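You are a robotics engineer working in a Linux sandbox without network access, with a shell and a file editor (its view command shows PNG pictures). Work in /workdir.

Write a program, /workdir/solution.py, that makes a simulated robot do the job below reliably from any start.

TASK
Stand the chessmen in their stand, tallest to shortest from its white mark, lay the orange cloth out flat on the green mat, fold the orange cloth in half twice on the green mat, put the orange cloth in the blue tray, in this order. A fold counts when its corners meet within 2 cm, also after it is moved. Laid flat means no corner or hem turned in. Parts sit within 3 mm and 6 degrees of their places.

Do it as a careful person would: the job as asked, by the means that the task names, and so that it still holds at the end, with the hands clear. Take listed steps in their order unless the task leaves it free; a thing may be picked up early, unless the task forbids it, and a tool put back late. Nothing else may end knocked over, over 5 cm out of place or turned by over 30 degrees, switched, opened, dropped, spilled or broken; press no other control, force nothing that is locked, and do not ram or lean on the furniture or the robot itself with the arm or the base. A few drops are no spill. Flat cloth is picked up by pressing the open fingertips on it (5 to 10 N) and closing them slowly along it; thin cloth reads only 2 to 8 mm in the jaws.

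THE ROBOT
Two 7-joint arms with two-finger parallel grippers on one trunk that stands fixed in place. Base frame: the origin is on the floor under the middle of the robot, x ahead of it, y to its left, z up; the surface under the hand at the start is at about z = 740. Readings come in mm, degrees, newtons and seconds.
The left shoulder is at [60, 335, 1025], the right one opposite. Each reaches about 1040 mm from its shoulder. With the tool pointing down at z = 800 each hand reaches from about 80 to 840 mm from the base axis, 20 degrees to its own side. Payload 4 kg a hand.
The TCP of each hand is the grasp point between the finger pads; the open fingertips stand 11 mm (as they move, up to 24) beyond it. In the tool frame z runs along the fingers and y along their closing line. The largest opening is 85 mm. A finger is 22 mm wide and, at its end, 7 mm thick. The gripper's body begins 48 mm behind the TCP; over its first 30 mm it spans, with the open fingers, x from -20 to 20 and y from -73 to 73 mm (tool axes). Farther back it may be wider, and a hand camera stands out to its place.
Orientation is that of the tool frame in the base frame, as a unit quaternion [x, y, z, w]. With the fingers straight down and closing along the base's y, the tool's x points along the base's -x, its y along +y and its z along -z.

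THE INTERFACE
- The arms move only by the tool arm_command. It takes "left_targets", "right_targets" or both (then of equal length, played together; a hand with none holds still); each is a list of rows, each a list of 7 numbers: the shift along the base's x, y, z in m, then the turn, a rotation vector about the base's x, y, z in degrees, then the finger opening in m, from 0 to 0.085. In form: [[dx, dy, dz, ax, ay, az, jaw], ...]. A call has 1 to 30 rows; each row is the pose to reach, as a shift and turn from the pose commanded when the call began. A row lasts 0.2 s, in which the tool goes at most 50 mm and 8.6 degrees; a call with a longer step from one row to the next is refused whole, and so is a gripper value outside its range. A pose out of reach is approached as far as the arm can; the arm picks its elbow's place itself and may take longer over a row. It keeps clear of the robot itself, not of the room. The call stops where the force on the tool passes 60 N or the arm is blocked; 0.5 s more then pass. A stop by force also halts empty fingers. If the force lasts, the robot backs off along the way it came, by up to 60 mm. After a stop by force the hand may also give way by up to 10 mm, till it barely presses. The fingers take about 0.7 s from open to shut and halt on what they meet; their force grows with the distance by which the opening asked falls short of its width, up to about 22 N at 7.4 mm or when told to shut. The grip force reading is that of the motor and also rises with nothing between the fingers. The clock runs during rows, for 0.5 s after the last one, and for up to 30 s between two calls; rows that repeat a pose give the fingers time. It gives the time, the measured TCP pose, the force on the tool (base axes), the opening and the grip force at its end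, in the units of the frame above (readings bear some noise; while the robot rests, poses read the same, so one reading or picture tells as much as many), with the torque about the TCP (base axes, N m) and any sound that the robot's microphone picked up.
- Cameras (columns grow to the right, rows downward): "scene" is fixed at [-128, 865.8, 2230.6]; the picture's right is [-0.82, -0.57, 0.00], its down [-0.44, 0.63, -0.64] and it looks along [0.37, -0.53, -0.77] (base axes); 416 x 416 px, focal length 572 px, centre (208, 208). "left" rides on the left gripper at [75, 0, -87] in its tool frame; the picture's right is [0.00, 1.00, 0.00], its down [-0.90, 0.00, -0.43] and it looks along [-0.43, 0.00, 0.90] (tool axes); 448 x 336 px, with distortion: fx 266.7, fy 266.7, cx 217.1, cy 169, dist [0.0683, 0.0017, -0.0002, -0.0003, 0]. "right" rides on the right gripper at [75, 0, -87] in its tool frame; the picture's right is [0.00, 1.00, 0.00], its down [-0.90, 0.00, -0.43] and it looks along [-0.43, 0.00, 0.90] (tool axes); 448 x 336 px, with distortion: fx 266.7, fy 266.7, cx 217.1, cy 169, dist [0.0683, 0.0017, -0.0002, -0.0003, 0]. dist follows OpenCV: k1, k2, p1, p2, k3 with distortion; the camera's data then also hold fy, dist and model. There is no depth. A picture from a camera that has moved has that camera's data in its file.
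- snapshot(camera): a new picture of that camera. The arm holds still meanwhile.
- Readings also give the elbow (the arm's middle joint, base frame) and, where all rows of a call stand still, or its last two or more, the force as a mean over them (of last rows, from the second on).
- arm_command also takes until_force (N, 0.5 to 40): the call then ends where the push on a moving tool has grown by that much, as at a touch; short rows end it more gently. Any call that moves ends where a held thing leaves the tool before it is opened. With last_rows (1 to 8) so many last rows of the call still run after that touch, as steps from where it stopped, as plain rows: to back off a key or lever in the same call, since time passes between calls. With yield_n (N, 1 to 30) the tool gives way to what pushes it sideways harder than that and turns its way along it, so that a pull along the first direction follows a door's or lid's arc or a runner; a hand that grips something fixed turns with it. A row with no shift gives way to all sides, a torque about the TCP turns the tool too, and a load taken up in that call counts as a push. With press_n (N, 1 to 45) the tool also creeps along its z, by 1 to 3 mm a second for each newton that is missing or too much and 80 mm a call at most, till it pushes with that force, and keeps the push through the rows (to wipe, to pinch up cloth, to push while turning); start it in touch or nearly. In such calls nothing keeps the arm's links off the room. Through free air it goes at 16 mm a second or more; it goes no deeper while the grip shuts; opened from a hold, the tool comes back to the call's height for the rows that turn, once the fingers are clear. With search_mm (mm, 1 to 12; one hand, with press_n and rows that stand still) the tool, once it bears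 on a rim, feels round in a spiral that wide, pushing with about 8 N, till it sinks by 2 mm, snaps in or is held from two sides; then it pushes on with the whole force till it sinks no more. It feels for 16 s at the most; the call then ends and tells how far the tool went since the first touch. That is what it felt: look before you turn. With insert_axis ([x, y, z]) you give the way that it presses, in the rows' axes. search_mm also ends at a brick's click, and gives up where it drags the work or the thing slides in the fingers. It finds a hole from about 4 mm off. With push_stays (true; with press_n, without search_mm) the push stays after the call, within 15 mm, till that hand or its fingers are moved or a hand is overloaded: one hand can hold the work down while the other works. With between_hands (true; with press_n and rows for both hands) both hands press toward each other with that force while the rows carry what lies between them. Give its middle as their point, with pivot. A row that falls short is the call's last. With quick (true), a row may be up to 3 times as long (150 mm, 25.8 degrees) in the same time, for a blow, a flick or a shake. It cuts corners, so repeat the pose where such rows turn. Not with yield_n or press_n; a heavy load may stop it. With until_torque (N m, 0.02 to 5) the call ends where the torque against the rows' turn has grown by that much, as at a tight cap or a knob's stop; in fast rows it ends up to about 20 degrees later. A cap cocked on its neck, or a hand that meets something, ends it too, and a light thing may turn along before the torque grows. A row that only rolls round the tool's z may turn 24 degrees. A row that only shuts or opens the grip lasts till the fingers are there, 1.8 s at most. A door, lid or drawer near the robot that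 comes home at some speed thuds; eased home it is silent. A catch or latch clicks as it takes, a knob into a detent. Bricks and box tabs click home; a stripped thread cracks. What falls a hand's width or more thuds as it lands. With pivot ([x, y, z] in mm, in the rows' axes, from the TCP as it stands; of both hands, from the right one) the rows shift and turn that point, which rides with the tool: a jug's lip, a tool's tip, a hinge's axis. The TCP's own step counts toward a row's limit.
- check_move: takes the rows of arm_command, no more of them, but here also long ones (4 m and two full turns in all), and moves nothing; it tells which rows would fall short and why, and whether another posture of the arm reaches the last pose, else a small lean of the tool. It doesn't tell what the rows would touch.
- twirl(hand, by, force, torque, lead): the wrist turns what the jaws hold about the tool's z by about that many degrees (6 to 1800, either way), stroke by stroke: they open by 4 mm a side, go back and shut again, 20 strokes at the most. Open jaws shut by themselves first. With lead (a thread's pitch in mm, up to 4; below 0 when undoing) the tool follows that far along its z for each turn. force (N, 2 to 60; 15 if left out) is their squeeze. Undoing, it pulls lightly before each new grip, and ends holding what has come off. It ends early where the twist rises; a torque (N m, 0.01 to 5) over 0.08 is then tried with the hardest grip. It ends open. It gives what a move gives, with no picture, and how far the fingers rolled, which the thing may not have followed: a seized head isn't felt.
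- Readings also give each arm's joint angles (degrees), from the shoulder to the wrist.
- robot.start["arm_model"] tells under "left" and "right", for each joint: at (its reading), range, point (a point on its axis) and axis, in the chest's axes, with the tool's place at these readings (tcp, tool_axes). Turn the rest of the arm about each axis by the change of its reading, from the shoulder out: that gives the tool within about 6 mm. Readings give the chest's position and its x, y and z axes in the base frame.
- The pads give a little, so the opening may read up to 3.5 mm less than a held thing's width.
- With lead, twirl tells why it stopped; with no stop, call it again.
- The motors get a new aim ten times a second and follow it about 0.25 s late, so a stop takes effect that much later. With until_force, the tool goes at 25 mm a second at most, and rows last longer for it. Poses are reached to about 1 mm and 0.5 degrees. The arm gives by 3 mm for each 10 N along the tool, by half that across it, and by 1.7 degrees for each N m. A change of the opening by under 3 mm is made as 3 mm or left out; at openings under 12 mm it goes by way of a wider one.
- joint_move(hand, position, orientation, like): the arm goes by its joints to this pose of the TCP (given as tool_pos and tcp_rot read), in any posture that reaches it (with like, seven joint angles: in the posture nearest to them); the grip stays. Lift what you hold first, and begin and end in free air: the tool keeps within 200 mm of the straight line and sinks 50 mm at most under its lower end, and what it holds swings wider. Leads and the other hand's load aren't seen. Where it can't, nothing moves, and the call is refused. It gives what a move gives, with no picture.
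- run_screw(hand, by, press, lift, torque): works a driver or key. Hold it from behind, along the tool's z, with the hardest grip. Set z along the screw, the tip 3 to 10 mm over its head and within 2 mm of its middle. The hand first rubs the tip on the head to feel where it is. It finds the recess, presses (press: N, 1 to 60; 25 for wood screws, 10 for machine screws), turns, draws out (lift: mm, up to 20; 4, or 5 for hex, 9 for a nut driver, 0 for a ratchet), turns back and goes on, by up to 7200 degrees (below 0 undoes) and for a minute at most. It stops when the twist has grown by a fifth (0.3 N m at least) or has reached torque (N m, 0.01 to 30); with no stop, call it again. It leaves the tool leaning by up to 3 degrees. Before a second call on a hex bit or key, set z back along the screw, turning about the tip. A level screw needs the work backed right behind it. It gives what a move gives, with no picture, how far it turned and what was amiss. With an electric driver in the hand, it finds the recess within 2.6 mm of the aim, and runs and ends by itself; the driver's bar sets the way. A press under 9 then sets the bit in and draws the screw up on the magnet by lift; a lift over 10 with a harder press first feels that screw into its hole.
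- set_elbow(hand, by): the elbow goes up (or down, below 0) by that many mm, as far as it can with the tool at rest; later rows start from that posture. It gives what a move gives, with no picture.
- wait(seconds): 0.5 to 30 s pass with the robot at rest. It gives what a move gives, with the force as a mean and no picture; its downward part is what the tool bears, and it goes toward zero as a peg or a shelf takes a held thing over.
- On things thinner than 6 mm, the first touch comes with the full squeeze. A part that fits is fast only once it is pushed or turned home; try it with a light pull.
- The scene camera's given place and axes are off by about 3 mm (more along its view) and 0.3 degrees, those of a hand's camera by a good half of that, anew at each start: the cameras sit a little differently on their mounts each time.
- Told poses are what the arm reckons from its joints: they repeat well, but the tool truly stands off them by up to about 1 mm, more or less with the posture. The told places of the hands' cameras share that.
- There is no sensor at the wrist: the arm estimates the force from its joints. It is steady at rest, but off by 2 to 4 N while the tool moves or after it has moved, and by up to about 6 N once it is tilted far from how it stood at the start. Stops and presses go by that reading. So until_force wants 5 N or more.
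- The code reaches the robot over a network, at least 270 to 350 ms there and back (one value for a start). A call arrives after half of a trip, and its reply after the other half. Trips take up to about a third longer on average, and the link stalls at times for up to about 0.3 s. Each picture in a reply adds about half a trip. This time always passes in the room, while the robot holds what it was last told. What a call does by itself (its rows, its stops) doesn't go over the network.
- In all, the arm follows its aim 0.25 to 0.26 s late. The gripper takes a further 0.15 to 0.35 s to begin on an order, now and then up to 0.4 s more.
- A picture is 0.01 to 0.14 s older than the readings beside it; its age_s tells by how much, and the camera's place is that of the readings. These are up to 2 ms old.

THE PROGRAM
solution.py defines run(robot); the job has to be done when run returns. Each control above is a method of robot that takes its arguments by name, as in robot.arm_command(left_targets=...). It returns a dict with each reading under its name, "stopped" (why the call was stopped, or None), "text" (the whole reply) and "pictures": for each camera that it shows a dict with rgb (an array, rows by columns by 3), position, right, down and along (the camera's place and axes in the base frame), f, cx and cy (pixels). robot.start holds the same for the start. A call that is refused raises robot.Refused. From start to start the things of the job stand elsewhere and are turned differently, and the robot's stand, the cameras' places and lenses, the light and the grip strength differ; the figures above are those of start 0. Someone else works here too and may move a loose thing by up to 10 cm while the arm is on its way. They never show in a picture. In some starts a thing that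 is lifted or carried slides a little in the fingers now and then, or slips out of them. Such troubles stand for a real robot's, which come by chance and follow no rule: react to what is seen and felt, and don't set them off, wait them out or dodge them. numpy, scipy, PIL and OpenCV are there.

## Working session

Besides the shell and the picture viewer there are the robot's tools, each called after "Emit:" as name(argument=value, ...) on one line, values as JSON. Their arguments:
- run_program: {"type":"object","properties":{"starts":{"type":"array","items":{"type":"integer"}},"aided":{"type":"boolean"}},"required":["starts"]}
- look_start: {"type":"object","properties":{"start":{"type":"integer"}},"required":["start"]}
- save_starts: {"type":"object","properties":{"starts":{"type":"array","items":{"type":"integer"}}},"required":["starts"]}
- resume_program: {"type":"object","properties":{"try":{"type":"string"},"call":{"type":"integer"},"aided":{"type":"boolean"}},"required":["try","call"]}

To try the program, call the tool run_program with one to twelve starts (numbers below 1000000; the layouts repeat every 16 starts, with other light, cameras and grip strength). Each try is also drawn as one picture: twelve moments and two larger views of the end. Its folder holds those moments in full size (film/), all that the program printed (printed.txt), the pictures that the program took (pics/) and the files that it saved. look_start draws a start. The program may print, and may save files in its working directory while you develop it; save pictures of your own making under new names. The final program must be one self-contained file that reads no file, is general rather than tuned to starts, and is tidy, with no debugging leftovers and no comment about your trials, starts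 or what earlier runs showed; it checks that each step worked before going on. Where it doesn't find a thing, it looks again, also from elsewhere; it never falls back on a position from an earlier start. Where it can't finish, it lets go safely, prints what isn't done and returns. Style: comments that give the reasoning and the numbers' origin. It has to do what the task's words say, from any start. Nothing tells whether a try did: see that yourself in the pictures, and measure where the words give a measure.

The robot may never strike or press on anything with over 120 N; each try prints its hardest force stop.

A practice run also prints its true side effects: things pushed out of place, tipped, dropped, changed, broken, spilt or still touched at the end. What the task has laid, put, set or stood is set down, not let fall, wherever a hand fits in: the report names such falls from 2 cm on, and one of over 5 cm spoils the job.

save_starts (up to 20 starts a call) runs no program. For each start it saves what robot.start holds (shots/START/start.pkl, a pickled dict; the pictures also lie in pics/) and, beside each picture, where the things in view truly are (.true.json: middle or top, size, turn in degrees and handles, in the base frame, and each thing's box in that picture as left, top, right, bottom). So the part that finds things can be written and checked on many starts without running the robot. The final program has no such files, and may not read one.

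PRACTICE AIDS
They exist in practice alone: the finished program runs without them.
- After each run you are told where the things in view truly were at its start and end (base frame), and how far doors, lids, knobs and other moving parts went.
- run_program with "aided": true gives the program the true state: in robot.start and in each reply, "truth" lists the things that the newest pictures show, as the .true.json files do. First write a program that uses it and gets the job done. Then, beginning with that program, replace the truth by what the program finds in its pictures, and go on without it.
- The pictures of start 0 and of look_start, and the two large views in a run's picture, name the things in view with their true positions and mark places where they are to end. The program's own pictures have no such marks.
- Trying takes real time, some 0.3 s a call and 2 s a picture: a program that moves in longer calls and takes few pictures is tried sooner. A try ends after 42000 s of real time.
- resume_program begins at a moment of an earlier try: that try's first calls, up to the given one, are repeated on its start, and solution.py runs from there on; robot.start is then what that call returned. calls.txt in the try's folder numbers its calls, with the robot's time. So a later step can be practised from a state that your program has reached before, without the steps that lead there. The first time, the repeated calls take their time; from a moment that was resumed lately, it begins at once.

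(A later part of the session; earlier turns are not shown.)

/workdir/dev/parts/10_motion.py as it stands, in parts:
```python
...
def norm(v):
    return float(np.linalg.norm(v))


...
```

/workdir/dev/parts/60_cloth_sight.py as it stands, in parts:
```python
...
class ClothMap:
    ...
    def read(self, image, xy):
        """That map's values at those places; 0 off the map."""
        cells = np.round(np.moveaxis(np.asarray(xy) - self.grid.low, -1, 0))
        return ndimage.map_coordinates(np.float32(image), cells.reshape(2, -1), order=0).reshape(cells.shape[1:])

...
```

```bash
cd /workdir && cat dev/parts/50_chess.py; cat dev/cross.py; cat dev/seq.sh; cat dev/undef.py
```

```text
# ---- Step 1: the chessmen

class Chess:
    """Stands the chessmen in their stand with the left hand, on whose side they are."""
    HAND = "left"
    JAW = 32.0                              # 6 mm of play on each side of a chessman
    CLEAR = TABLE + 108.0                   # over a king in the stand, by 16 mm
    # A hole leaves 1 mm of play. After a miss the aim is tried again a little off, mostly along the camera's view.
    PECKS = ((0, 0), (0, 0), (1.3, 0), (-1.3, 0), (0, 1.3), (0, -1.3))

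    def __init__(self, station):
        self.at = station
        self.stand, self.row = None, [None] * len(ROW)

    # -- Where things are

    def hole(self, slot):
        """Where the sole of that place's chessman belongs."""
        return self.stand.out((HOLES[slot], 0.0, STAND_TOP - HOLE_DEPTH))

    def seated(self, slot):
        man = self.row[slot]
        return man is not None and man.tilt < 6.0 and norm(man.sole - self.hole(slot)) < 6.0

    def others(self, slot):
        return [man for other, man in enumerate(self.row) if man is not None and other != slot]

    def obstacles(self, slot=None):
        top = np.moveaxis(np.mgrid[-130:131:10, -26:27:13, STAND_TOP:STAND_TOP + 1], 0, -1).reshape(-1, 3)
        return np.concatenate([leaflet_points(self.at.leaflet), self.stand.out(top),
                               *[man.rings.reshape(-1, 3) for man in self.others(slot)]])

    def ground(self, xy):
        on_stand = (np.abs(self.stand.within(xy)) < np.array(STAND_SIZE) / 2).all(axis=-1)
        return np.where(on_stand, STAND_TOP, self.at.ground(xy))

    def find_stand(self, turn):
        pictures = self.at.survey(self.HAND, turn)
        stand = find_stand(pictures, self.stand)
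        if stand is None:
            raise LookAgain("the stand isn't in view")
        self.stand = stand
        return pictures

    def take_stock(self, turn):
        """Finds the stand and the chessmen in wide views, and tells the chessmen apart in close ones."""
        self.at.shift({self.HAND: [(0, 0, 0, OPEN)]})
        wide = self.find_stand(turn)
        if turn > 0 and None in self.row:       # one may have rolled across the mat
            wide += self.at.survey(self.HAND, turn, ((380, 60, 0), (560, 20, 0), (480, -140, 30)))
        self.row = [None] * len(ROW)
        holes = [self.hole(slot) for slot in range(len(ROW))]
        fits = [fit_man(pawn, best_views(pawn, wide, ())) for pawn in (Man("pawn", hole) for hole in holes)]
        filled = [hole for hole, (pawn, _, share) in zip(holes, fits) if share > 0.3 and norm(pawn.sole - hole) < 10.0]
        loose = [np.append(xy, self.ground(xy)) for xy in find_standing(wide)
                 if self.may_be_man(xy) and min(norm(xy - hole[:2]) for hole in holes) > 14.0][:9]
        soles = filled + loose
        close = [self.look_at_slant(sole, soles) for sole in sorted(loose, key=lambda sole: sole[1])]
        close += [self.look_at_row(along) for along in (-170.0, -85.0, 0.0, 85.0, 170.0) if filled]
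        self.row = name_standing(soles, close, holes)
        standing = self.others(None)
        for guess in find_lying(wide, standing, self.ground) if None in self.row else ():
            missing = [kind for kind, man in zip(ROW, self.row) if man is None]
            if missing and self.may_be_man(guess.middle[:2]):
                man, _, share = fit_lying(set(missing), guess, [Evidence(self.look_down(guess), guess, standing)])
                LOG("   lying", guess.middle, man.kind, man.middle, man.axis, share)
                if share > 0.6:
                    self.row[[kind == man.kind and known is None for kind, known in zip(ROW, self.row)].index(True)] = man
        TRUE(self.at, "row", "brass", [m and (m.kind, m.middle, m.tilt) for m in self.row])

    def may_be_man(self, xy):
        """Leaves out the leaflet's prints, and the things on the next table, beyond the leaflet's far end."""
        beyond = self.at.leaflet is not None and self.at.leaflet.within(xy)[1] > LEAFLET_WIDTH / 2 + 100.0
        return not beyond and not self.at.on_leaflet(xy) and xy[1] > self.at.mat.middle[1] - MAT_SIZE / 2

    # -- Moving and looking

    def go(self, *way, **options):
        stopped = self.at.move(self.HAND, *way, **options)
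        if stopped:
            raise LookAgain(stopped)

    def touch_down(self, pose):
        """Slowly down to that pose or to a light touch before it; gives the pose reached."""
        stopped = self.at.move(self.HAND, pose, step=2.0, until_force=6.0)
        if stopped and "left the tool" in stopped:
            raise LookAgain(stopped)
        return self.at.pose(self.HAND)

    def grip(self):
        self.at.shift({self.HAND: [(0, 0, 0, 0.0)] * 3})
        TRUE(self.at, "closed", "none")
        if not 12.0 < self.at.width(self.HAND) < 24.0:
            raise LookAgain("no chessman is in the fingers")
        return self.at.pose(self.HAND)

    def let_go(self):
        """Opens, and draws back along the fingers."""
        self.at.shift({self.HAND: [(0, 0, 0, self.JAW)] * 2})
        now = self.at.pose(self.HAND)
        self.at.move(self.HAND, now.but(by=now.axes[:, 2] / now.axes[2, 2] * max(self.CLEAR - now.tips[2], 0.0)))

    def roomiest(self, poses, slot, cost):
        """The pose that keeps the hand clearest of all else; with 10 mm to spare, the one of least cost."""
        obstacles = self.obstacles(slot)
        return max(poses, key=lambda pose: min(clearance(pose, obstacles), 10.0) - max(strain(self.HAND, pose), 0.0) - cost(pose))

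    def yaws(self, xy):
        return np.arange(*yaw_range(self.HAND, xy), 5.0)

    def look_at_slant(self, sole, soles):
        """Heights show best at a slant, from a side on which no other chessman is in line."""
        def in_line(pose):
            offsets = [Frame(sole[:2], pose.yaw).within(other) for other in soles if other is not sole]
            return sum(max(0.0, 30.0 - abs(side)) for ahead, side in offsets if abs(ahead) < 90) / 10 + abs(pose.yaw - 70) / 200

        self.go(self.roomiest([Pose((0, 0, 0), yaw).with_tips(sole[:2] - toward(yaw) * 60.0, self.CLEAR)
                               for yaw in self.yaws(sole)[::2] if 0 < yaw < 135], None, in_line), rest=1)
        return self.at.look(self.HAND)

    def look_at_row(self, along):
        """A view from beside the stand. Views from beyond its ends show a lean that those from its middle don't."""
        camera = min((self.stand.out((along, side)) for side in (-110.0, 110.0)), key=lambda xy: xy[0])
        yaw = np.clip(heading(self.stand.out((0.5 * along, 0.0)) - camera), *yaw_range(self.HAND, camera))
        self.go(Pose((0, 0, 0), yaw).with_tips(camera + toward(yaw) * CAMERA_AT[0], self.CLEAR), rest=1)
        return self.at.look(self.HAND)

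    def look_down(self, man):
        """A view of a lying chessman from the side and above, with the fingers well apart."""
        xy = man.middle[:2]
        self.go(self.roomiest([Pose((0, 0, 0), yaw).with_tips(xy + toward(yaw) * 35.0, self.CLEAR) for yaw in self.yaws(xy)[::2]],
                              None, lambda pose: abs(toward(pose.yaw) @ man.axis[:2]) + abs(pose.yaw - 60) / 200), rest=1)
        return self.at.look(self.HAND)

    # -- Standing chessmen

    def pick(self, slot):
        """Takes a standing chessman by its collar and lifts it; gives how far its sole is below the TCP."""
        man = self.row[slot]

        def grasp(man, yaw):
            xy = man.at(0.6 * GRIP_AT[man.kind])[:2]
            return Pose((*xy, man.sole[2] + GRIP_AT[man.kind] + tip_length(18.0)), yaw, jaw=self.JAW)

        # One that leans has to lean along the gap between the fingers.
        pose = self.roomiest([grasp(man, yaw) for yaw in self.yaws(man.sole)], slot,
                             lambda pose: abs(pose.yaw - 80) / 100 + 80 * abs(across(toward(pose.yaw)) @ man.axis[:2]))
        self.go(pose.with_tips(pose.p[:2], self.CLEAR), rest=1)
        # Someone may have moved it meanwhile.
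        man, _, share = fit_man(man, [Evidence(self.at.look(self.HAND), man, self.others(slot))])
        TRUE(self.at, "hover", man.kind, man.middle, share, pose.yaw, clearance(pose, self.obstacles(slot)))
        if share < 0.6 or norm(man.sole - self.row[slot].sole) > 9.0:
            raise LookAgain(f"the {man.kind} isn't where it was")
        pose = grasp(man, pose.yaw)
        self.go(pose.with_tips(pose.p[:2], self.CLEAR), pose, step=25.0, rest=1)
        held = self.grip()
        depth = held.p[2] - man.sole[2]
        self.go(held.but(p=(*held.p[:2], self.CLEAR + depth)))
        return depth

    def over_hole(self, slot, depth, rise):
        """The pose that holds the sole so high over the hole's rim, turned to fit between the neighbours."""
        along = 90.0 + wrap(self.stand.turn - 90.0, 180.0)
        poses = [Pose(self.hole(slot) + UP * depth, yaw, jaw=self.JAW) for yaw in self.yaws(self.hole(slot))]
        pose = self.roomiest(poses, slot, lambda pose: abs(pose.yaw - along) / 100)
        return pose.but(by=UP * (HOLE_DEPTH + rise), jaw=0.0)

    def follow_stand(self, slot, depth):
        """Brings the carried chessman over its hole, after the stand if someone has moved that."""
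        for turn in range(1, 4):
            self.go(self.over_hole(slot, depth, self.CLEAR - STAND_TOP), rest=1)
            stand, match = fit_stand(self.stand, [self.at.look(self.HAND)])
            TRUE(self.at, "above", ROW[slot], stand.middle, stand.turn, match)
            if match > 0.12:
                self.stand = stand
                return
            seated = [other for other in range(len(ROW)) if other != slot and self.seated(other)]
            self.find_stand(turn)
            for other in seated:
                self.row[other] = Man(ROW[other], self.hole(other))

    def insert(self, slot, depth):
        """Lowers the carried chessman into its hole; tells whether it sank all the way."""
        over, rim = self.over_hole(slot, depth, 25.0), STAND_TOP + depth
        self.go(over.but(p=(*over.p[:2], self.CLEAR + depth)))
        for peck in self.PECKS:
            self.go(over, step=25.0, rest=2)
            picture, now = self.at.look(self.HAND), self.at.pose(self.HAND)
            offset = offset_to_hole(picture, now.p + now.axes[:, 2] * depth, self.hole(slot))
            TRUE(self.at, "over", ROW[slot], offset, now.yaw)
            if offset is None:
                return False
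            aim = Frame(now.p[:2] + offset, now.yaw).out(peck)
            self.go(over.but(p=(*aim, rim + 6.0)), step=10.0, rest=2)
            sunk = rim - self.touch_down(over.but(p=(*aim, rim - HOLE_DEPTH - 3.0))).p[2]
            TRUE(self.at, "down", ROW[slot], sunk, peck)
            if sunk > HOLE_DEPTH - 1.1:
                return True
            self.go(over.but(p=(*aim, rim + 14.0)))
            if abs(sunk) > 2.5:             # neither on the rim nor home: it has slid or turned in the fingers
                return False
        return False

    def free_places(self, slot):
        """Places on the mat with nothing near them, the nearest to the hand first."""
        places = self.at.mat.out(np.moveaxis(np.mgrid[-120:121:40, -120:121:40], 0, -1).reshape(-1, 2))
        things, hand = self.obstacles(slot)[:, :2], self.at.pose(self.HAND).p[:2]
        return sorted(places, key=lambda xy: norm(xy - hand) + 20 * max(0.0, 90.0 - np.linalg.norm(things - xy, axis=1).min()))

    def set_aside(self, slot, depth):
        """Stands the carried chessman on the mat."""
        xy, now = self.free_places(slot)[0], self.at.pose(self.HAND)
        above = Pose((*xy, self.CLEAR + depth), np.clip(now.yaw, *yaw_range(self.HAND, xy)), jaw=0.0)
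        self.go(now.but(p=(*now.p[:2], above.p[2])), above, above.but(p=(*xy, MAT_TOP + depth + 14.0)))
        self.touch_down(above.but(p=(*xy, MAT_TOP + depth - 5.0)))
        self.let_go()
        self.row[slot] = Man(ROW[slot], (*xy, MAT_TOP))

    def seat(self, slot):
        for other, man in enumerate(self.row):
            in_the_way = other != slot and man is not None and norm(man.middle[:2] - self.hole(slot)[:2]) < 24.0
            if in_the_way or other == slot and 6.0 < man.tilt and not man.lies:     # on the mat it rights itself
                self.stand_up(other)
                self.set_aside(other, self.pick(other))
        for _ in range(3):
            self.stand_up(slot)
            depth = self.pick(slot)
            try:
                self.follow_stand(slot, depth)
                if self.insert(slot, depth):
                    self.let_go()
                    self.row[slot] = Man(ROW[slot], self.hole(slot))
                    return
            finally:
                if self.at.jaw[self.HAND] == 0.0 and self.at.width(self.HAND) > 8.0:
                    self.set_aside(slot, depth)
        raise LookAgain(f"the {ROW[slot]} doesn't go into its hole")

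    # -- Chessmen that have fallen over

    def raising(self, man, slot):
        """The poses to take a lying chessman at 45 degrees and to stand it down at 45 degrees the other way;
        None where there is no room for them. The camera is on the foot's side, where it stays off the table."""
        way, collar = unit(man.axis[:2]), man.at(COLLAR[man.kind])
        low, high = yaw_range(self.HAND, collar)
        yaw, ground = low + (heading(way) - low) % 360.0, float(self.at.ground(collar))
        # The pads' lowest corner, 8 mm from the fingertips' middle at this lean, goes right under the collar.
        take = Pose((0, 0, 0), yaw, way * 45.0, 18.0).with_tips(collar[:2] - way * 8.0, ground + 1.5).but(jaw=self.JAW)
        put = take.but(lean=-take.lean, p=(0, 0, 0))
        put = put.but(p=np.append(collar[:2], ground) - put.axes @ take.axes.T @ (man.sole - take.p))
        level = abs(man.middle[2] - ground - LYING_AXIS) < 5.0 and abs(self.at.past_mat(collar)) > 20.0
        if not (level and low + 45.0 < yaw < high - 45.0):
            return None
        poses, obstacles = (take, take.but(lean=(0, 0)), put), self.obstacles(slot)
        if all(strain(self.HAND, pose.but(by=UP * rise)) < 0 and clearance(pose, obstacles) > 8.0
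               for pose in poses for rise in (0.0, 100.0)):
            return take, put
        return None

    def carry_lying(self, slot):
        """Lays a lying chessman on the mat, turned so that there is room to raise it."""
        man = self.row[slot]
        grasps = [Pose((0, 0, 0), yaw + askew, jaw=self.JAW).with_tips(man.at(along)[:2], man.middle[2] - LYING_AXIS + 3.0)
                  for yaw in yaws_closing_along(self.HAND, man.middle, across(man.axis))
                  for askew in (0.0, -15.0, 15.0) for along in (COLLAR[man.kind], 8.0)]
        grasp = self.roomiest(grasps, slot, lambda pose: grasps.index(pose) % 6 / 10)
        TRUE(self.at, "carry", man.kind, grasp.p, grasp.yaw, clearance(grasp, self.obstacles(slot)))
        self.go(grasp.with_tips(grasp.p[:2], self.CLEAR), grasp.but(by=UP * 22.0))
        self.go(self.touch_down(grasp).but(by=UP))
        held = self.grip()
        # The jaws have squared it, so it now lies along the tool.
        foot_first = toward(held.yaw) @ man.axis[:2] > 0
        for xy in self.free_places(slot):
            for yaw in sorted(self.yaws(xy)[::3], key=lambda yaw: abs(yaw - held.yaw)):
                way = toward(yaw) * (1 if foot_first else -1)
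                laid = Man(man.kind, (*(xy - way * norm((grasp.p - man.sole)[:2])), MAT_TOP + LYING_AXIS), (*way, 0.0))
                if all(self.raising(Man(man.kind, laid.sole, (*toward(heading(way) + roll), 0.0)), slot) for roll in (-15, 15)):
                    down = held.but(yaw=yaw, jaw=18.0).with_tips(xy, MAT_TOP).but(jaw=0.0)
                    self.go(held.with_tips(held.p[:2], self.CLEAR + 10.0), down.with_tips(xy, self.CLEAR + 10.0), down.but(by=UP * 14.0))
                    self.touch_down(down)
                    self.let_go()
                    self.row[slot] = laid
                    return
        raise LookAgain(f"there is no room to raise the {man.kind}")

    def stand_up(self, slot):
        for _ in range(3):
            man = self.row[slot]
            if not man.lies:
                return
            man, _, share = fit_lying([man.kind], man, [Evidence(self.look_down(man), man, self.others(slot))])
            TRUE(self.at, "lies", man.kind, man.middle, man.axis, share)
            if share < 0.6:
                raise LookAgain(f"the {man.kind} isn't where it lay")
            self.row[slot], poses = man, self.raising(man, slot)
            if poses is None:
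                self.carry_lying(slot)
                continue
            take, put = poses
            self.go(take.but(by=UP * 105.0), take.but(by=UP * 22.0))
            self.go(self.touch_down(take).but(by=UP * 0.5))
            self.grip()
            take, put = take.but(jaw=0.0), put.but(jaw=0.0)
            self.go(take.but(by=UP * 70.0), put.but(by=UP * 40.0), put.but(by=UP * 12.0), step=25.0)
            TRUE(self.at, "raised", man.kind)
            self.touch_down(put.but(by=-UP * 6.0))
            TRUE(self.at, "put", man.kind, self.at.pose(self.HAND).p[2] - put.p[2])
            self.let_go()
            xy = man.at(COLLAR[man.kind])[:2]
            self.row[slot] = Man(man.kind, (*xy, self.at.ground(xy)))
        if self.row[slot].lies:
            raise LookAgain(f"the {ROW[slot]} still lies")

    def run(self):
        """Each turn begins with a fresh look, so the last one checks the finished row."""
        for turn in range(16):
            try:
                self.take_stock(turn)
                left = [slot for slot in range(len(ROW)) if not self.seated(slot)]
                if not left:
                    return
                # Fallen ones come last, when the others are out of the way.
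                for slot in sorted((slot for slot in left if self.row[slot]), key=lambda slot: self.row[slot].lies):
                    self.seat(slot)
            except LookAgain as why:
                TRUE(self.at, "LOOK AGAIN %s" % why, "brass")
                self.let_go()
        raise GiveUp("the chessmen aren't all in their stand")
import sys,re,glob,numpy as np
S={'l':np.array([60,335.]),'r':np.array([60,-335.])}; rows=[]
for f in sorted(glob.glob('runs/1[0-9][0-9]_*/log.txt')+glob.glob('runs/0[89][0-9]_*/log.txt')):
    L=open(f).read().split('\n')
    for i,l in enumerate(L):
        m=re.match(r'\s+(press) t\d+ l \[\s*(-?\d+) +(-?\d+) .* r \[\s*(-?\d+) +(-?\d+) ',l)
        if not m: continue
        a,b=np.array(m.groups()[1:3],float),np.array(m.groups()[3:5],float); d=[]
        for p,q,s,sg in((a,b,S['r'],1),(b,a,S['l'],-1)):
            u=(q-s)/np.linalg.norm(q-s); v=p-s; d.append((sg*(u[0]*v[1]-u[1]*v[0]),np.linalg.norm(q-s)-u@v))
        k=int(np.argmin([x[0] if x[1]>0 else 999 for x in d])); note=[x for x in L[i-3:i+9] if 'other arm' in x]
        rows.append((d[k][0],d[k][1],'lr'[k],np.linalg.norm(a-b),f[5:-8],a,b,len(note)))
for r in sorted(rows,key=lambda r:r[0] if r[1]>0 else 999)[:26]: print('side %.0f behind %.0f %s span %.0f'%r[:4],*r[4:])
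print(len(rows),[(r[4],round(r[0]),round(r[1]),round(r[3])) for r in rows if r[-1]])
#!/bin/bash
for d in "$@"; do echo -n "== ${d#runs/} "; grep "^OUTLINE\|^FOLD FAILED\|^LOOK AGAIN\|^lay\|^kite\|^slide\|^FLAT\|^MISSED\|^CHESS\|^END\|^REFUSED\|^IN TRAY" $d/log.txt | awk '/^OUTLINE/{printf "o%s ",$2; next} /^lay/{printf "lay%d ",$3; next} /^kite/{printf "K "; next} /^slide/{printf "s"; next} /^FLAT/{printf "FLAT%d ",$2; next} /^MISSED/{printf "miss "; next} {printf "[%s] ",substr($0,1,75)}'; echo; done
import ast,builtins,sys
t=ast.parse(open('/workdir/solution.py').read())
names=set(dir(builtins)); attrs=set(); used=set()
for n in ast.walk(t):
    if isinstance(n,(ast.FunctionDef,ast.ClassDef)): names.add(n.name); attrs.add(n.name)
    elif isinstance(n,ast.Name) and isinstance(n.ctx,ast.Store): names.add(n.id); attrs.add(n.id)
    elif isinstance(n,ast.arg): names.add(n.arg)
    elif isinstance(n,ast.alias): names.add((n.asname or n.name).split('.')[0])
    elif isinstance(n,ast.ExceptHandler) and n.name: names.add(n.name)
    elif isinstance(n,ast.Attribute) and isinstance(n.ctx,ast.Store): attrs.add(n.attr)
for n in ast.walk(t):
    if isinstance(n,ast.Name) and isinstance(n.ctx,ast.Load):
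        used.add(n.id)
        if n.id not in names: print('undefined',n.id,n.lineno)
    if isinstance(n,ast.Attribute):
        used.add(n.attr)
        if ast.unparse(n.value) in('self','self.at','self.work','work','outline','cloth','corner') and n.attr not in attrs and not hasattr([],n.attr): print('attr?',ast.unparse(n),n.lineno)
if len(sys.argv)>1:
    for n in ast.walk(t):
        if isinstance(n,(ast.FunctionDef,ast.ClassDef)) and n.name not in used and not n.name.startswith('__'): print('unused',n.name)
        if isinstance(n,ast.Name) and isinstance(n.ctx,ast.Store) and n.id not in used and n.id!='_': print('unused',n.id,n.lineno)
```

```bash
cd /workdir && python3 dev/cross.py; grep -h "^    >" runs/12[5-9]_*/log.txt | sed 's/[0-9.-]\+/N/g' | cut -c1-150 | sort | uniq -c | sort -rn | head -30
```

```text
side 17 behind 194 l span 195 116_start113 [ 494. -265.] [ 689. -258.] 1
side 17 behind 221 l span 222 086_start77 [ 350. -255.] [ 570. -225.] 0
side 19 behind 80 l span 82 093_start58 [ 539. -118.] [ 620. -105.] 1
side 31 behind 83 l span 89 097_start58 [ 527. -109.] [ 616. -106.] 0
side 32 behind 201 l span 203 125_start143 [ 475. -256.] [ 678. -266.] 1
side 33 behind 102 l span 107 095_start58 [ 522. -114.] [ 629. -107.] 1
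side 37 behind 249 l span 251 116_start113 [ 414. -261.] [ 665. -272.] 0
side 38 behind 197 l span 201 125_start138 [ 507. -216.] [ 708. -219.] 1
side 47 behind 197 l span 203 129_start157 [ 363. -215.] [ 566. -216.] 0
side 52 behind 235 l span 241 086_start68 [ 393. -178.] [ 633. -159.] 0
side 53 behind 205 l span 212 116_start124 [ 452. -168.] [ 664. -162.] 0
side 53 behind 192 r span 199 129_start153 [579. 170.] [380. 178.] 0
side 53 behind 194 r span 201 125_start131 [564. 194.] [363. 195.] 0
side 53 behind 240 l span 246 092_start93 [ 333. -216.] [ 579. -213.] 0
side 54 behind 240 l span 246 116_start120 [ 393. -153.] [ 637. -119.] 0
side 54 behind 195 r span 202 125_start131 [562. 196.] [360. 196.] 0
side 56 behind 195 l span 203 129_start150 [ 506. -157.] [ 709. -160.] 2
side 56 behind 191 r span 199 125_start131 [562. 191.] [363. 190.] 0
side 63 behind 238 r span 246 086_start67 [583. 207.] [337. 202.] 0
side 64 behind 190 r span 200 125_start131 [557. 193.] [357. 184.] 0
side 64 behind 193 r span 204 125_start137 [614. 199.] [411. 183.] 0
side 65 behind 191 r span 202 129_start153 [610. 160.] [408. 156.] 0
side 65 behind 186 r span 197 125_start131 [566. 189.] [369. 178.] 0
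side 66 behind 204 l span 214 116_start116 [ 421. -163.] [ 635. -170.] 0
side 66 behind 194 r span 205 125_start131 [556. 191.] [351. 182.] 0
side 66 behind 206 l span 216 125_start141 [ 397. -202.] [ 612. -227.] 0
333 [('093_start58', 19, 80, 82), ('095_start58', 33, 102, 107), ('116_start113', 17, 194, 195), ('125_start138', 38, 197, 201), ('125_start143', 32, 201, 203), ('129_start150', 90, 206, 225), ('129_start150', 56, 195, 203)]
```

```bash
cd /workdir && grep -n -B12 -A14 "other arm" runs/129_start150/log.txt | cut -c1-220 | head -90
```

```text
196-  taut t566 l [435 -8 1065] y115 l9 F [3.2 -2.4 -0.9] w3.2 r [554 -260 1064] y-65 l9 F [-3.2 2.5 0.1] w2.4
197-  go t570 l [609 69 778] y115 l8 F [2.6 -3. 0. ] w3.2 r [725 -180 776] y-65 l8 F [-2.5 1.1 -0.1] w2.4
198-  let go t572 l [636 83 866] y115 l8 F [1.3 0.5 -2.3] w45.2 r [752 -168 867] y-65 l7 F [0.4 0.1 -0.4] w45.6
199-  go t583 r [670 -30 944] y0 l0 F [0. -1.5 0.9] w85.2
200-  go t585 r [622 -30 944] y-0 l0 F [0. -1. -1.] w85.2
201-  go t587 r [485 -30 944] y-0 l0 F [1.2 -0.8 0. ] w85.2
202-MAP 13 scan t587 open 0.59 [] | [[[784 -142 745] [518 -118 745] [504 107 745] [587 20 745]] 780.00 0.61]
203-OUTLINE 0.59 False
204- hem [[528.6 -136. ] [753.2 -136. ]] 224.62 216.82
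205- hem [[753.2 -136. ] [528.6 -136. ]] 224.62 -40.02
206- hem [[506. 80.6] [502. -102.9]] 183.61 124.31
207-  go t593 l [519 -80 873] y165 l0 F [0.1 0.9 -1. ] w50.0 r [739 -116 866] y-12 l3 F [-1.6 0.4 1.6] w50.4
208: > left hand out of reach, approached as far as the arm can: row 17 (row 17: the arm would meet the other arm; short by 10.0 mm and 2.0 degrees)
209-  go t596 l [522 -94 836] y168 l0 F [1.9 0.2 -0.3] w50.0 r [747 -117 825] y-13 l2 F [-0.3 -0.4 0.7] w50.4
210: > left hand out of reach, approached as far as the arm can: row 3 (row 3: the arm would meet the other arm; short by 9.0 mm and 1.0 degrees)
211-  press t598 l [523 -94 827] y168 l0 F [0.4 0.3 0.3] w50.0 r [747 -118 814] y-13 l2 F [-0.2 -0.8 1.3] w50.4
212-  pinch t601 l [523 -94 813] y168 l0 F [0.9 -0.2 0.4] w0.0 r [747 -119 804] y-13 l2 F [-2.2 -1.6 3. ] w0.0
213-  lifted t603 l [523 -94 841] y168 l0 F [1.6 0.4 -0.5] w0.0 r [747 -118 832] y-13 l2 F [-0.2 -0.5 -0.1] w0.0
214-MISSED [left right]
215-  go t605 l [530 -122 794] y174 l0 F [1.9 1.3 -0.3] w49.6 r [756 -121 795] y-13 l1 F [-0.7 -0.9 -1.5] w50.0
216-  go t607 l [530 -121 767] y174 l0 F [1.4 0.5 0.5] w49.6 r [757 -122 767] y-14 l1 F [-1.6 0.6 0.1] w50.0
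217-  press t608 l [530 -122 766] y174 l0 F [0.9 1.6 6.6] w50.4 r [757 -122 765] y-14 l1 F [-3. -1.6 7. ] w50.4
218-  pinch t617 l [533 -120 769] y175 l1 F [2.6 4.5 7.3] w4.4 r [758 -123 769] y-14 l1 F [0.7 -2.2 6.4] w13.6
219-  lifted t619 l [530 -121 791] y174 l0 F [1.6 0.4 -1.7] w2.4 r [756 -122 790] y-14 l1 F [-1.4 -1.3 -1.2] w2.8
220-  go t624 l [425 76 1062] y90 l0 F [1.7 -1. -1.4] w2.4 r [425 -150 1063] y-90 l0 F [1.8 0.6 -1.1] w2.8
221-  taut t625 l [424 80 1063] y90 l1 F [1.4 -1.2 -0.9] w2.4 r [424 -154 1063] y-90 l1 F [0.2 2.1 -0.2] w2.8
222-lay True 230.30 [inf inf] 0.00
223-  go t630 l [706 78 773] y90 l1 F [1.8 -0.9 0.9] w2.4 r [706 -153 774] y-91 l1 F [-2.2 1.2 -1.1] w2.8
224-  let go t632 l [749 79 782] y90 l1 F [2. 0.8 -0.3] w45.6 r [751 -153 803] y-91 l1 F [-0.2 -2. -0.8] w45.2
--
242-  go t680 l [705 34 775] y90 l14 F [1.9 -0.1 -1.7] w4.0 r [706 -143 776] y-90 l14 F [-1.8 -0.8 0.8] w2.4
243-  let go t683 l [748 35 865] y90 l14 F [1.1 0.9 -0.3] w45.2 r [750 -143 866] y-90 l14 F [-1.8 0.6 -0.2] w44.8
244-  go t693 r [669 -30 944] y0 l0 F [0.3 -0.5 0.2] w84.8
245-  go t695 r [622 -30 944] y0 l0 F [0.5 -1.2 1.4] w84.8
246-  go t697 r [486 -31 943] y-0 l0 F [0.2 -0.2 -2.1] w84.8
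247-MAP 15 scan t697 open 0.84 [[[460 -172] 0.99 F e1] [[756 -175] 0.99 F e3]] | [[[497 66 745] [757 42 754] [758 -177 745] [460 -173 745]] 766.00 0.87]
248-OUTLINE 0.84 False
249- hem [[507. -172. ] [708.7 -176. ]] 298.87 286.00
250- hem [[708.7 -176. ] [507. -172. ]] 298.87 15.18
251- hem [[473.9 57.7] [465. -124.6]] 231.79 173.63
252- hem [[759. 52. ] [754. -127.4]] 228.50 115.45
253-  go t703 l [501 -137 866] y176 l4 F [1.5 1.5 0.5] w50.0 r [709 -161 860] y2 l4 F [-2.1 0.4 -0.5] w50.8
254: > left hand out of reach, approached as far as the arm can: row 19 (row 19: the arm would meet the other arm; short by 21.0 mm and 5.0 degrees)
255-  go t705 l [506 -157 769] y180 l4 F [1. 0.9 -0.6] w50.0 r [710 -161 768] y3 l4 F [-1.9 -0.4 0.7] w50.8
256-  press t706 l [506 -157 766] y180 l4 F [0.6 2.1 7.1] w50.8 r [709 -160 766] y3 l4 F [-2.1 0.2 8.8] w51.2
257-  pinch t714 l [508 -156 770] y180 l4 F [1.9 3.3 7.3] w4.8 r [710 -158 770] y3 l4 F [-0.1 2.6 6.7] w6.0
258-  lifted t716 l [506 -157 792] y180 l4 F [1.1 0.6 -1.2] w2.4 r [709 -161 791] y3 l4 F [-0.5 -0.5 -2.7] w2.4
259-  go t718 l [507 -157 830] y179 l4 F [1.3 0. -0.5] w2.4 r [708 -160 860] y-1 l4 F [-0.6 0.1 -1.1] w2.4
260: > left hand out of reach, approached as far as the arm can: row 2 (row 2: the arm would meet the other arm; short by 29.0 mm and 0.0 degrees)
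261-  taut t727 l [483 -98 889] y156 l3 F [-0.6 3.3 -2.6] w2.4 r [633 -156 916] y-25 l4 F [0. -2. 2.8] w2.4
262-lay True 154.69 [47.4 47.2] -0.09
263-  go t734 l [694 42 769] y91 l1 F [3.7 1.9 0.3] w2.4 r [702 -107 793] y-89 l5 F [-1.6 -0.4 1.1] w2.4
264- > stops so far: 1, the hardest at 64 N
265: > stopped in row 4 (left hand): the force on the tool passed its limit at 64 N (the readings are from after the stop) (hand on the other arm); the commanded pose is now the measured one
266:LOOK AGAIN stopped in row 4 (left hand): the force on the tool passed its limit at 64 N (the readings are from after the stop) (hand on the other arm); the commanded pose is now the measured one
267-  go t772 r [486 -26 943] y-0 l0 F [-0.1 -2.2 -1.5] w85.2
268- > stops so far: 5, the hardest at 64 N
269-  go t774 r [591 -29 944] y0 l0 F [-1.2 0. -0.5] w84.8
270- > stops so far: 5, the hardest at 64 N
271-  go t776 r [675 -27 944] y0 l0 F [-1.7 -0.9 -0.8] w84.8
272- > stops so far: 5, the hardest at 64 N
273-MAP 16 scan t776 open 0.59 [[[440 101] 0.99 F e1] [[552 -159] 0.99 F e4] [[733 82] 0.99 F e4] [[720 6] 0.39  e76] [[664 -53] 0.34  e44]] | [[[440 100 745] [552 -155 759] [620 -53 748] [729 82 757]] 784.00 0.61]
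274-OUTLINE 0.59 False
275- hem [[688.2 84.4] [487.2 95.6]] 294.22 280.41
276- hem [[487.2 95.6] [688.2 84.4]] 294.22 171.66
277- hem [[438. 52.2] [521.1 -122.4]] 293.41 197.19
278- hem [[727.9 39. ] [586.9 -127.2]] 247.64 220.30
279-  go t785 l [688 68 860] y-5 l4 F [1.1 1.1 -0.5] w50.4 r [484 83 861] y-184 l4 F [-0.4 -0.5 0. ] w50.0
280- > stops so far: 5, the hardest at 64 N
```

```bash
cd /workdir && awk '$0 ~ / (7[2-7][0-9])\.[0-9]/' runs/129_start150/calls.txt | cut -c1-230 | head -40; head -5 runs/129_start150/calls.txt | cut -c1-200; grep -h "^ *> " runs/12[5-9]_*/log.txt | sed 's/[0-9.-]\+/N/g' | cut -c1-190 | sort | uniq -c | sort -rn | head -30
```

```text
301 722.8 s arm_command
302 727.0 s arm_command
303 732.3 s arm_command
304 733.9 s arm_command
305 735.9 s arm_command
306 737.8 s arm_command
307 740.1 s joint_move
308 742.3 s arm_command
309 744.3 s arm_command
310 746.0 s arm_command
311 751.0 s joint_move
312 752.4 s arm_command
313 757.0 s joint_move
314 760.2 s arm_command
315 760.5 s snapshot
316 763.4 s arm_command
317 763.8 s snapshot
318 766.0 s arm_command
319 766.4 s snapshot
320 768.4 s arm_command
321 768.7 s snapshot
322 772.0 s arm_command
323 772.3 s snapshot
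324 774.1 s arm_command
325 774.4 s snapshot
326 776.3 s arm_command
327 776.6 s snapshot
1 0.2 s snapshot
2 3.1 s joint_move
3 4.1 s arm_command
4 4.5 s snapshot
5 5.0 s snapshot
     82  > stops so far: N, the hardest at N N
     21  > stopped in row N (right hand): the held thing left the tool; the commanded pose is now the measured one
     14  > left hand out of reach, approached as far as the arm can: row N (row N: joint N at its end (N is at the shoulder); short by N mm and N degrees)
      7  > stopped in row N (left hand): the held thing left the tool; the commanded pose is now the measured one
      6  > left hand out of reach, approached as far as the arm can: row N (row N: the arm would meet the other arm; short by N mm and N degrees)
      1  > stopped in row N (left hand): the force on the tool passed its limit at N N (the readings are from after the stop) (hand on the other arm); the commanded pose is now the measured one
```

```bash
cd /workdir && cat > dev/cross2.py <<'E'
import sys,re,glob,numpy as np,math
S={'l':np.array([60,335.,1025]),'r':np.array([60,-335.,1025])}; rows=[]
def fore(h,w,part):
    arm=w-S[h]; L=np.linalg.norm(arm); c=(L*L+315**2-420**2)/(2*L*315)
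    rise=math.asin(arm[2]/L)-part*math.acos(np.clip(c,-1,1)); u=arm[:2]/np.linalg.norm(arm[:2])
    return np.append(u*math.cos(rise),math.sin(rise))
for f in sorted(glob.glob('runs/1[0-9][0-9]_*/log.txt')+glob.glob('runs/0[89][0-9]_*/log.txt')):
    L=open(f).read().split('\n')
    for i,l in enumerate(L):
        m=re.match(r'\s+(press) t\d+ l \[\s*(-?\d+) +(-?\d+) .* l(\d+) F.* r \[\s*(-?\d+) +(-?\d+) .* l(\d+) F',l)
        if not m: continue
        g=[float(x) for x in m.groups()[1:]]
        a,b=np.array(g[0:2]),np.array(g[3:5]); u=(a-b)/np.linalg.norm(a-b); ln=math.radians(min(g[2],g[5]))
        W={'l':np.append(a+u*310*math.sin(ln),860+310*math.cos(ln)),'r':np.append(b-u*310*math.sin(ln),860+310*math.cos(ln))}
        res=[]
        for part in (0.5,1.0):
            gs=[]
            for h,o in('lr','rl'):
                v=W[o]-W[h]; d=-fore(h,W[h],part); gs.append(np.linalg.norm(v-np.clip(v@d,0,315)*d))
            res.append(min(gs))
        note=[x for x in L[i-5:i+9] if 'other arm' in x]
        rows.append((*res,np.linalg.norm(a-b),f[5:-8],a,b,len(note)))
for k in (0,1):
    R=sorted(rows,key=lambda r:r[k]); print(' '.join('%.0f%s'%(r[k],'*'*r[-1]) for r in R[:60]))
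E
python3 dev/cross2.py; grep -h -B1 "joint . at its end" runs/12[5-9]_*/log.txt | cut -c1-200 | head -44
```

```text
22* 39* 40* 41 43 45* 57 57 60 62* 64 65 66 67** 67 73 73 74 74 74 74 77 79 79 79 80 80 82 83 84 85 89 91 92 93 95 97 98 98** 100 101 102 103 103 103 103 104 105 106 106 106 106 108 110 110 110 111 115 116 117
62* 62* 64* 71** 79 80* 81 82 83 84* 88 94 98** 101 101 102 103 103 103 106 106 106 107 107 108 110 111 112 113 114 115 116 117 121 121 122 124 125 126 127 127 128 128 129 129 130 130 130 131 131 133 136 139 139 140 142 143 144 144 144
  let go t198 l [748 67 824] y90 l4 F [0.4 -0.8 -1.7] w45.1 r [750 -139 835] y-90 l4 F [0.9 0.6 -1.7] w45.1
 > left hand out of reach, approached as far as the arm can: row 5 (row 5: joint 4 at its end (1 is at the shoulder); short by 11.0 mm and 0.0 degrees)
--
  let go t1314 l [748 66 834] y90 l4 F [1.2 -0.3 -0.3] w45.1 r [750 -142 864] y-90 l4 F [0.4 0.1 0.7] w44.8
 > left hand out of reach, approached as far as the arm can: row 6 (row 6: joint 4 at its end (1 is at the shoulder); short by 30.0 mm and 0.0 degrees)
--
  let go t143 l [727 8 774] y90 l3 F [0.1 -0.6 1.2] w44.8 r [750 -181 783] y-90 l3 F [-0.1 -1.1 -1.3] w45.6
 > left hand out of reach, approached as far as the arm can: row 3 (row 3: joint 4 at its end (1 is at the shoulder); short by 26.0 mm and 0.0 degrees)
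--
  let go t188 l [736 18 779] y90 l6 F [0. -0.3 1. ] w45.2 r [750 -190 784] y-90 l5 F [0.8 -1. 0.1] w45.6
 > left hand out of reach, approached as far as the arm can: row 3 (row 3: joint 4 at its end (1 is at the shoulder); short by 16.0 mm and 0.0 degrees)
--
  let go t630 l [744 21 784] y90 l8 F [1.3 -1.4 0. ] w45.2 r [750 -184 785] y-90 l8 F [1.2 -1. -2.1] w45.2
 > left hand out of reach, approached as far as the arm can: row 3 (row 3: joint 4 at its end (1 is at the shoulder); short by 7.0 mm and 0.0 degrees)
--
  let go t680 l [734 16 779] y91 l4 F [0.1 0.2 -0.3] w45.2 r [750 -190 784] y-90 l4 F [1. -0.8 0.4] w44.8
 > left hand out of reach, approached as far as the arm can: row 3 (row 3: joint 4 at its end (1 is at the shoulder); short by 17.0 mm and 0.0 degrees)
--
  let go t730 l [737 -1 779] y91 l9 F [1.7 -0.8 1.7] w44.8 r [750 -191 784] y-90 l8 F [-0.1 0.2 -1.3] w45.2
 > left hand out of reach, approached as far as the arm can: row 3 (row 3: joint 4 at its end (1 is at the shoulder); short by 14.0 mm and 0.0 degrees)
--
  let go t776 l [734 15 779] y90 l4 F [1.2 0.1 0.6] w45.2 r [749 -190 784] y-90 l4 F [-0.1 -1.8 -2.3] w44.8
 > left hand out of reach, approached as far as the arm can: row 3 (row 3: joint 4 at its end (1 is at the shoulder); short by 18.0 mm and 0.0 degrees)
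--
  let go t327 l [699 -49 782] y91 l4 F [-1. 6.2 -2.3] w45.1 r [701 -224 786] y-90 l5 F [-0.2 -5.1 1.2] w44.8
 > left hand out of reach, approached as far as the arm can: row 3 (row 3: joint 4 at its end (1 is at the shoulder); short by 4.0 mm and 0.0 degrees)
--
  let go t195 l [698 -29 844] y90 l2 F [0. 0. -0.2] w44.8 r [700 -242 864] y-90 l2 F [1. 0.9 -1.3] w44.8
 > left hand out of reach, approached as far as the arm can: row 6 (row 6: joint 4 at its end (1 is at the shoulder); short by 21.0 mm and 0.0 degrees)
--
  let go t632 l [749 79 782] y90 l1 F [2. 0.8 -0.3] w45.6 r [751 -153 803] y-91 l1 F [-0.2 -2. -0.8] w45.2
 > left hand out of reach, approached as far as the arm can: row 4 (row 4: joint 4 at its end (1 is at the shoulder); short by 20.0 mm and 0.0 degrees)
--
  let go t812 l [748 70 834] y90 l4 F [1.7 0.2 -0.7] w45.6 r [749 -141 864] y-90 l4 F [-0.7 -0.9 -0.3] w45.2
 > left hand out of reach, approached as far as the arm can: row 6 (row 6: joint 4 at its end (1 is at the shoulder); short by 30.0 mm and 0.0 degrees)
--
  let go t139 l [737 17 779] y90 l5 F [0.7 1.4 1.1] w45.6 r [750 -190 784] y-90 l5 F [-0.7 -2.1 -1.1] w45.6
 > left hand out of reach, approached as far as the arm can: row 3 (row 3: joint 4 at its end (1 is at the shoulder); short by 15.0 mm and 0.0 degrees)
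--
  let go t190 l [733 16 777] y90 l4 F [-0.8 -0.3 -1.1] w44.9 r [750 -190 785] y-90 l4 F [-0.5 0.6 0.2] w44.9
 > left hand out of reach, approached as far as the arm can: row 3 (row 3: joint 4 at its end (1 is at the shoulder); short by 18.0 mm and 0.0 degrees)
```

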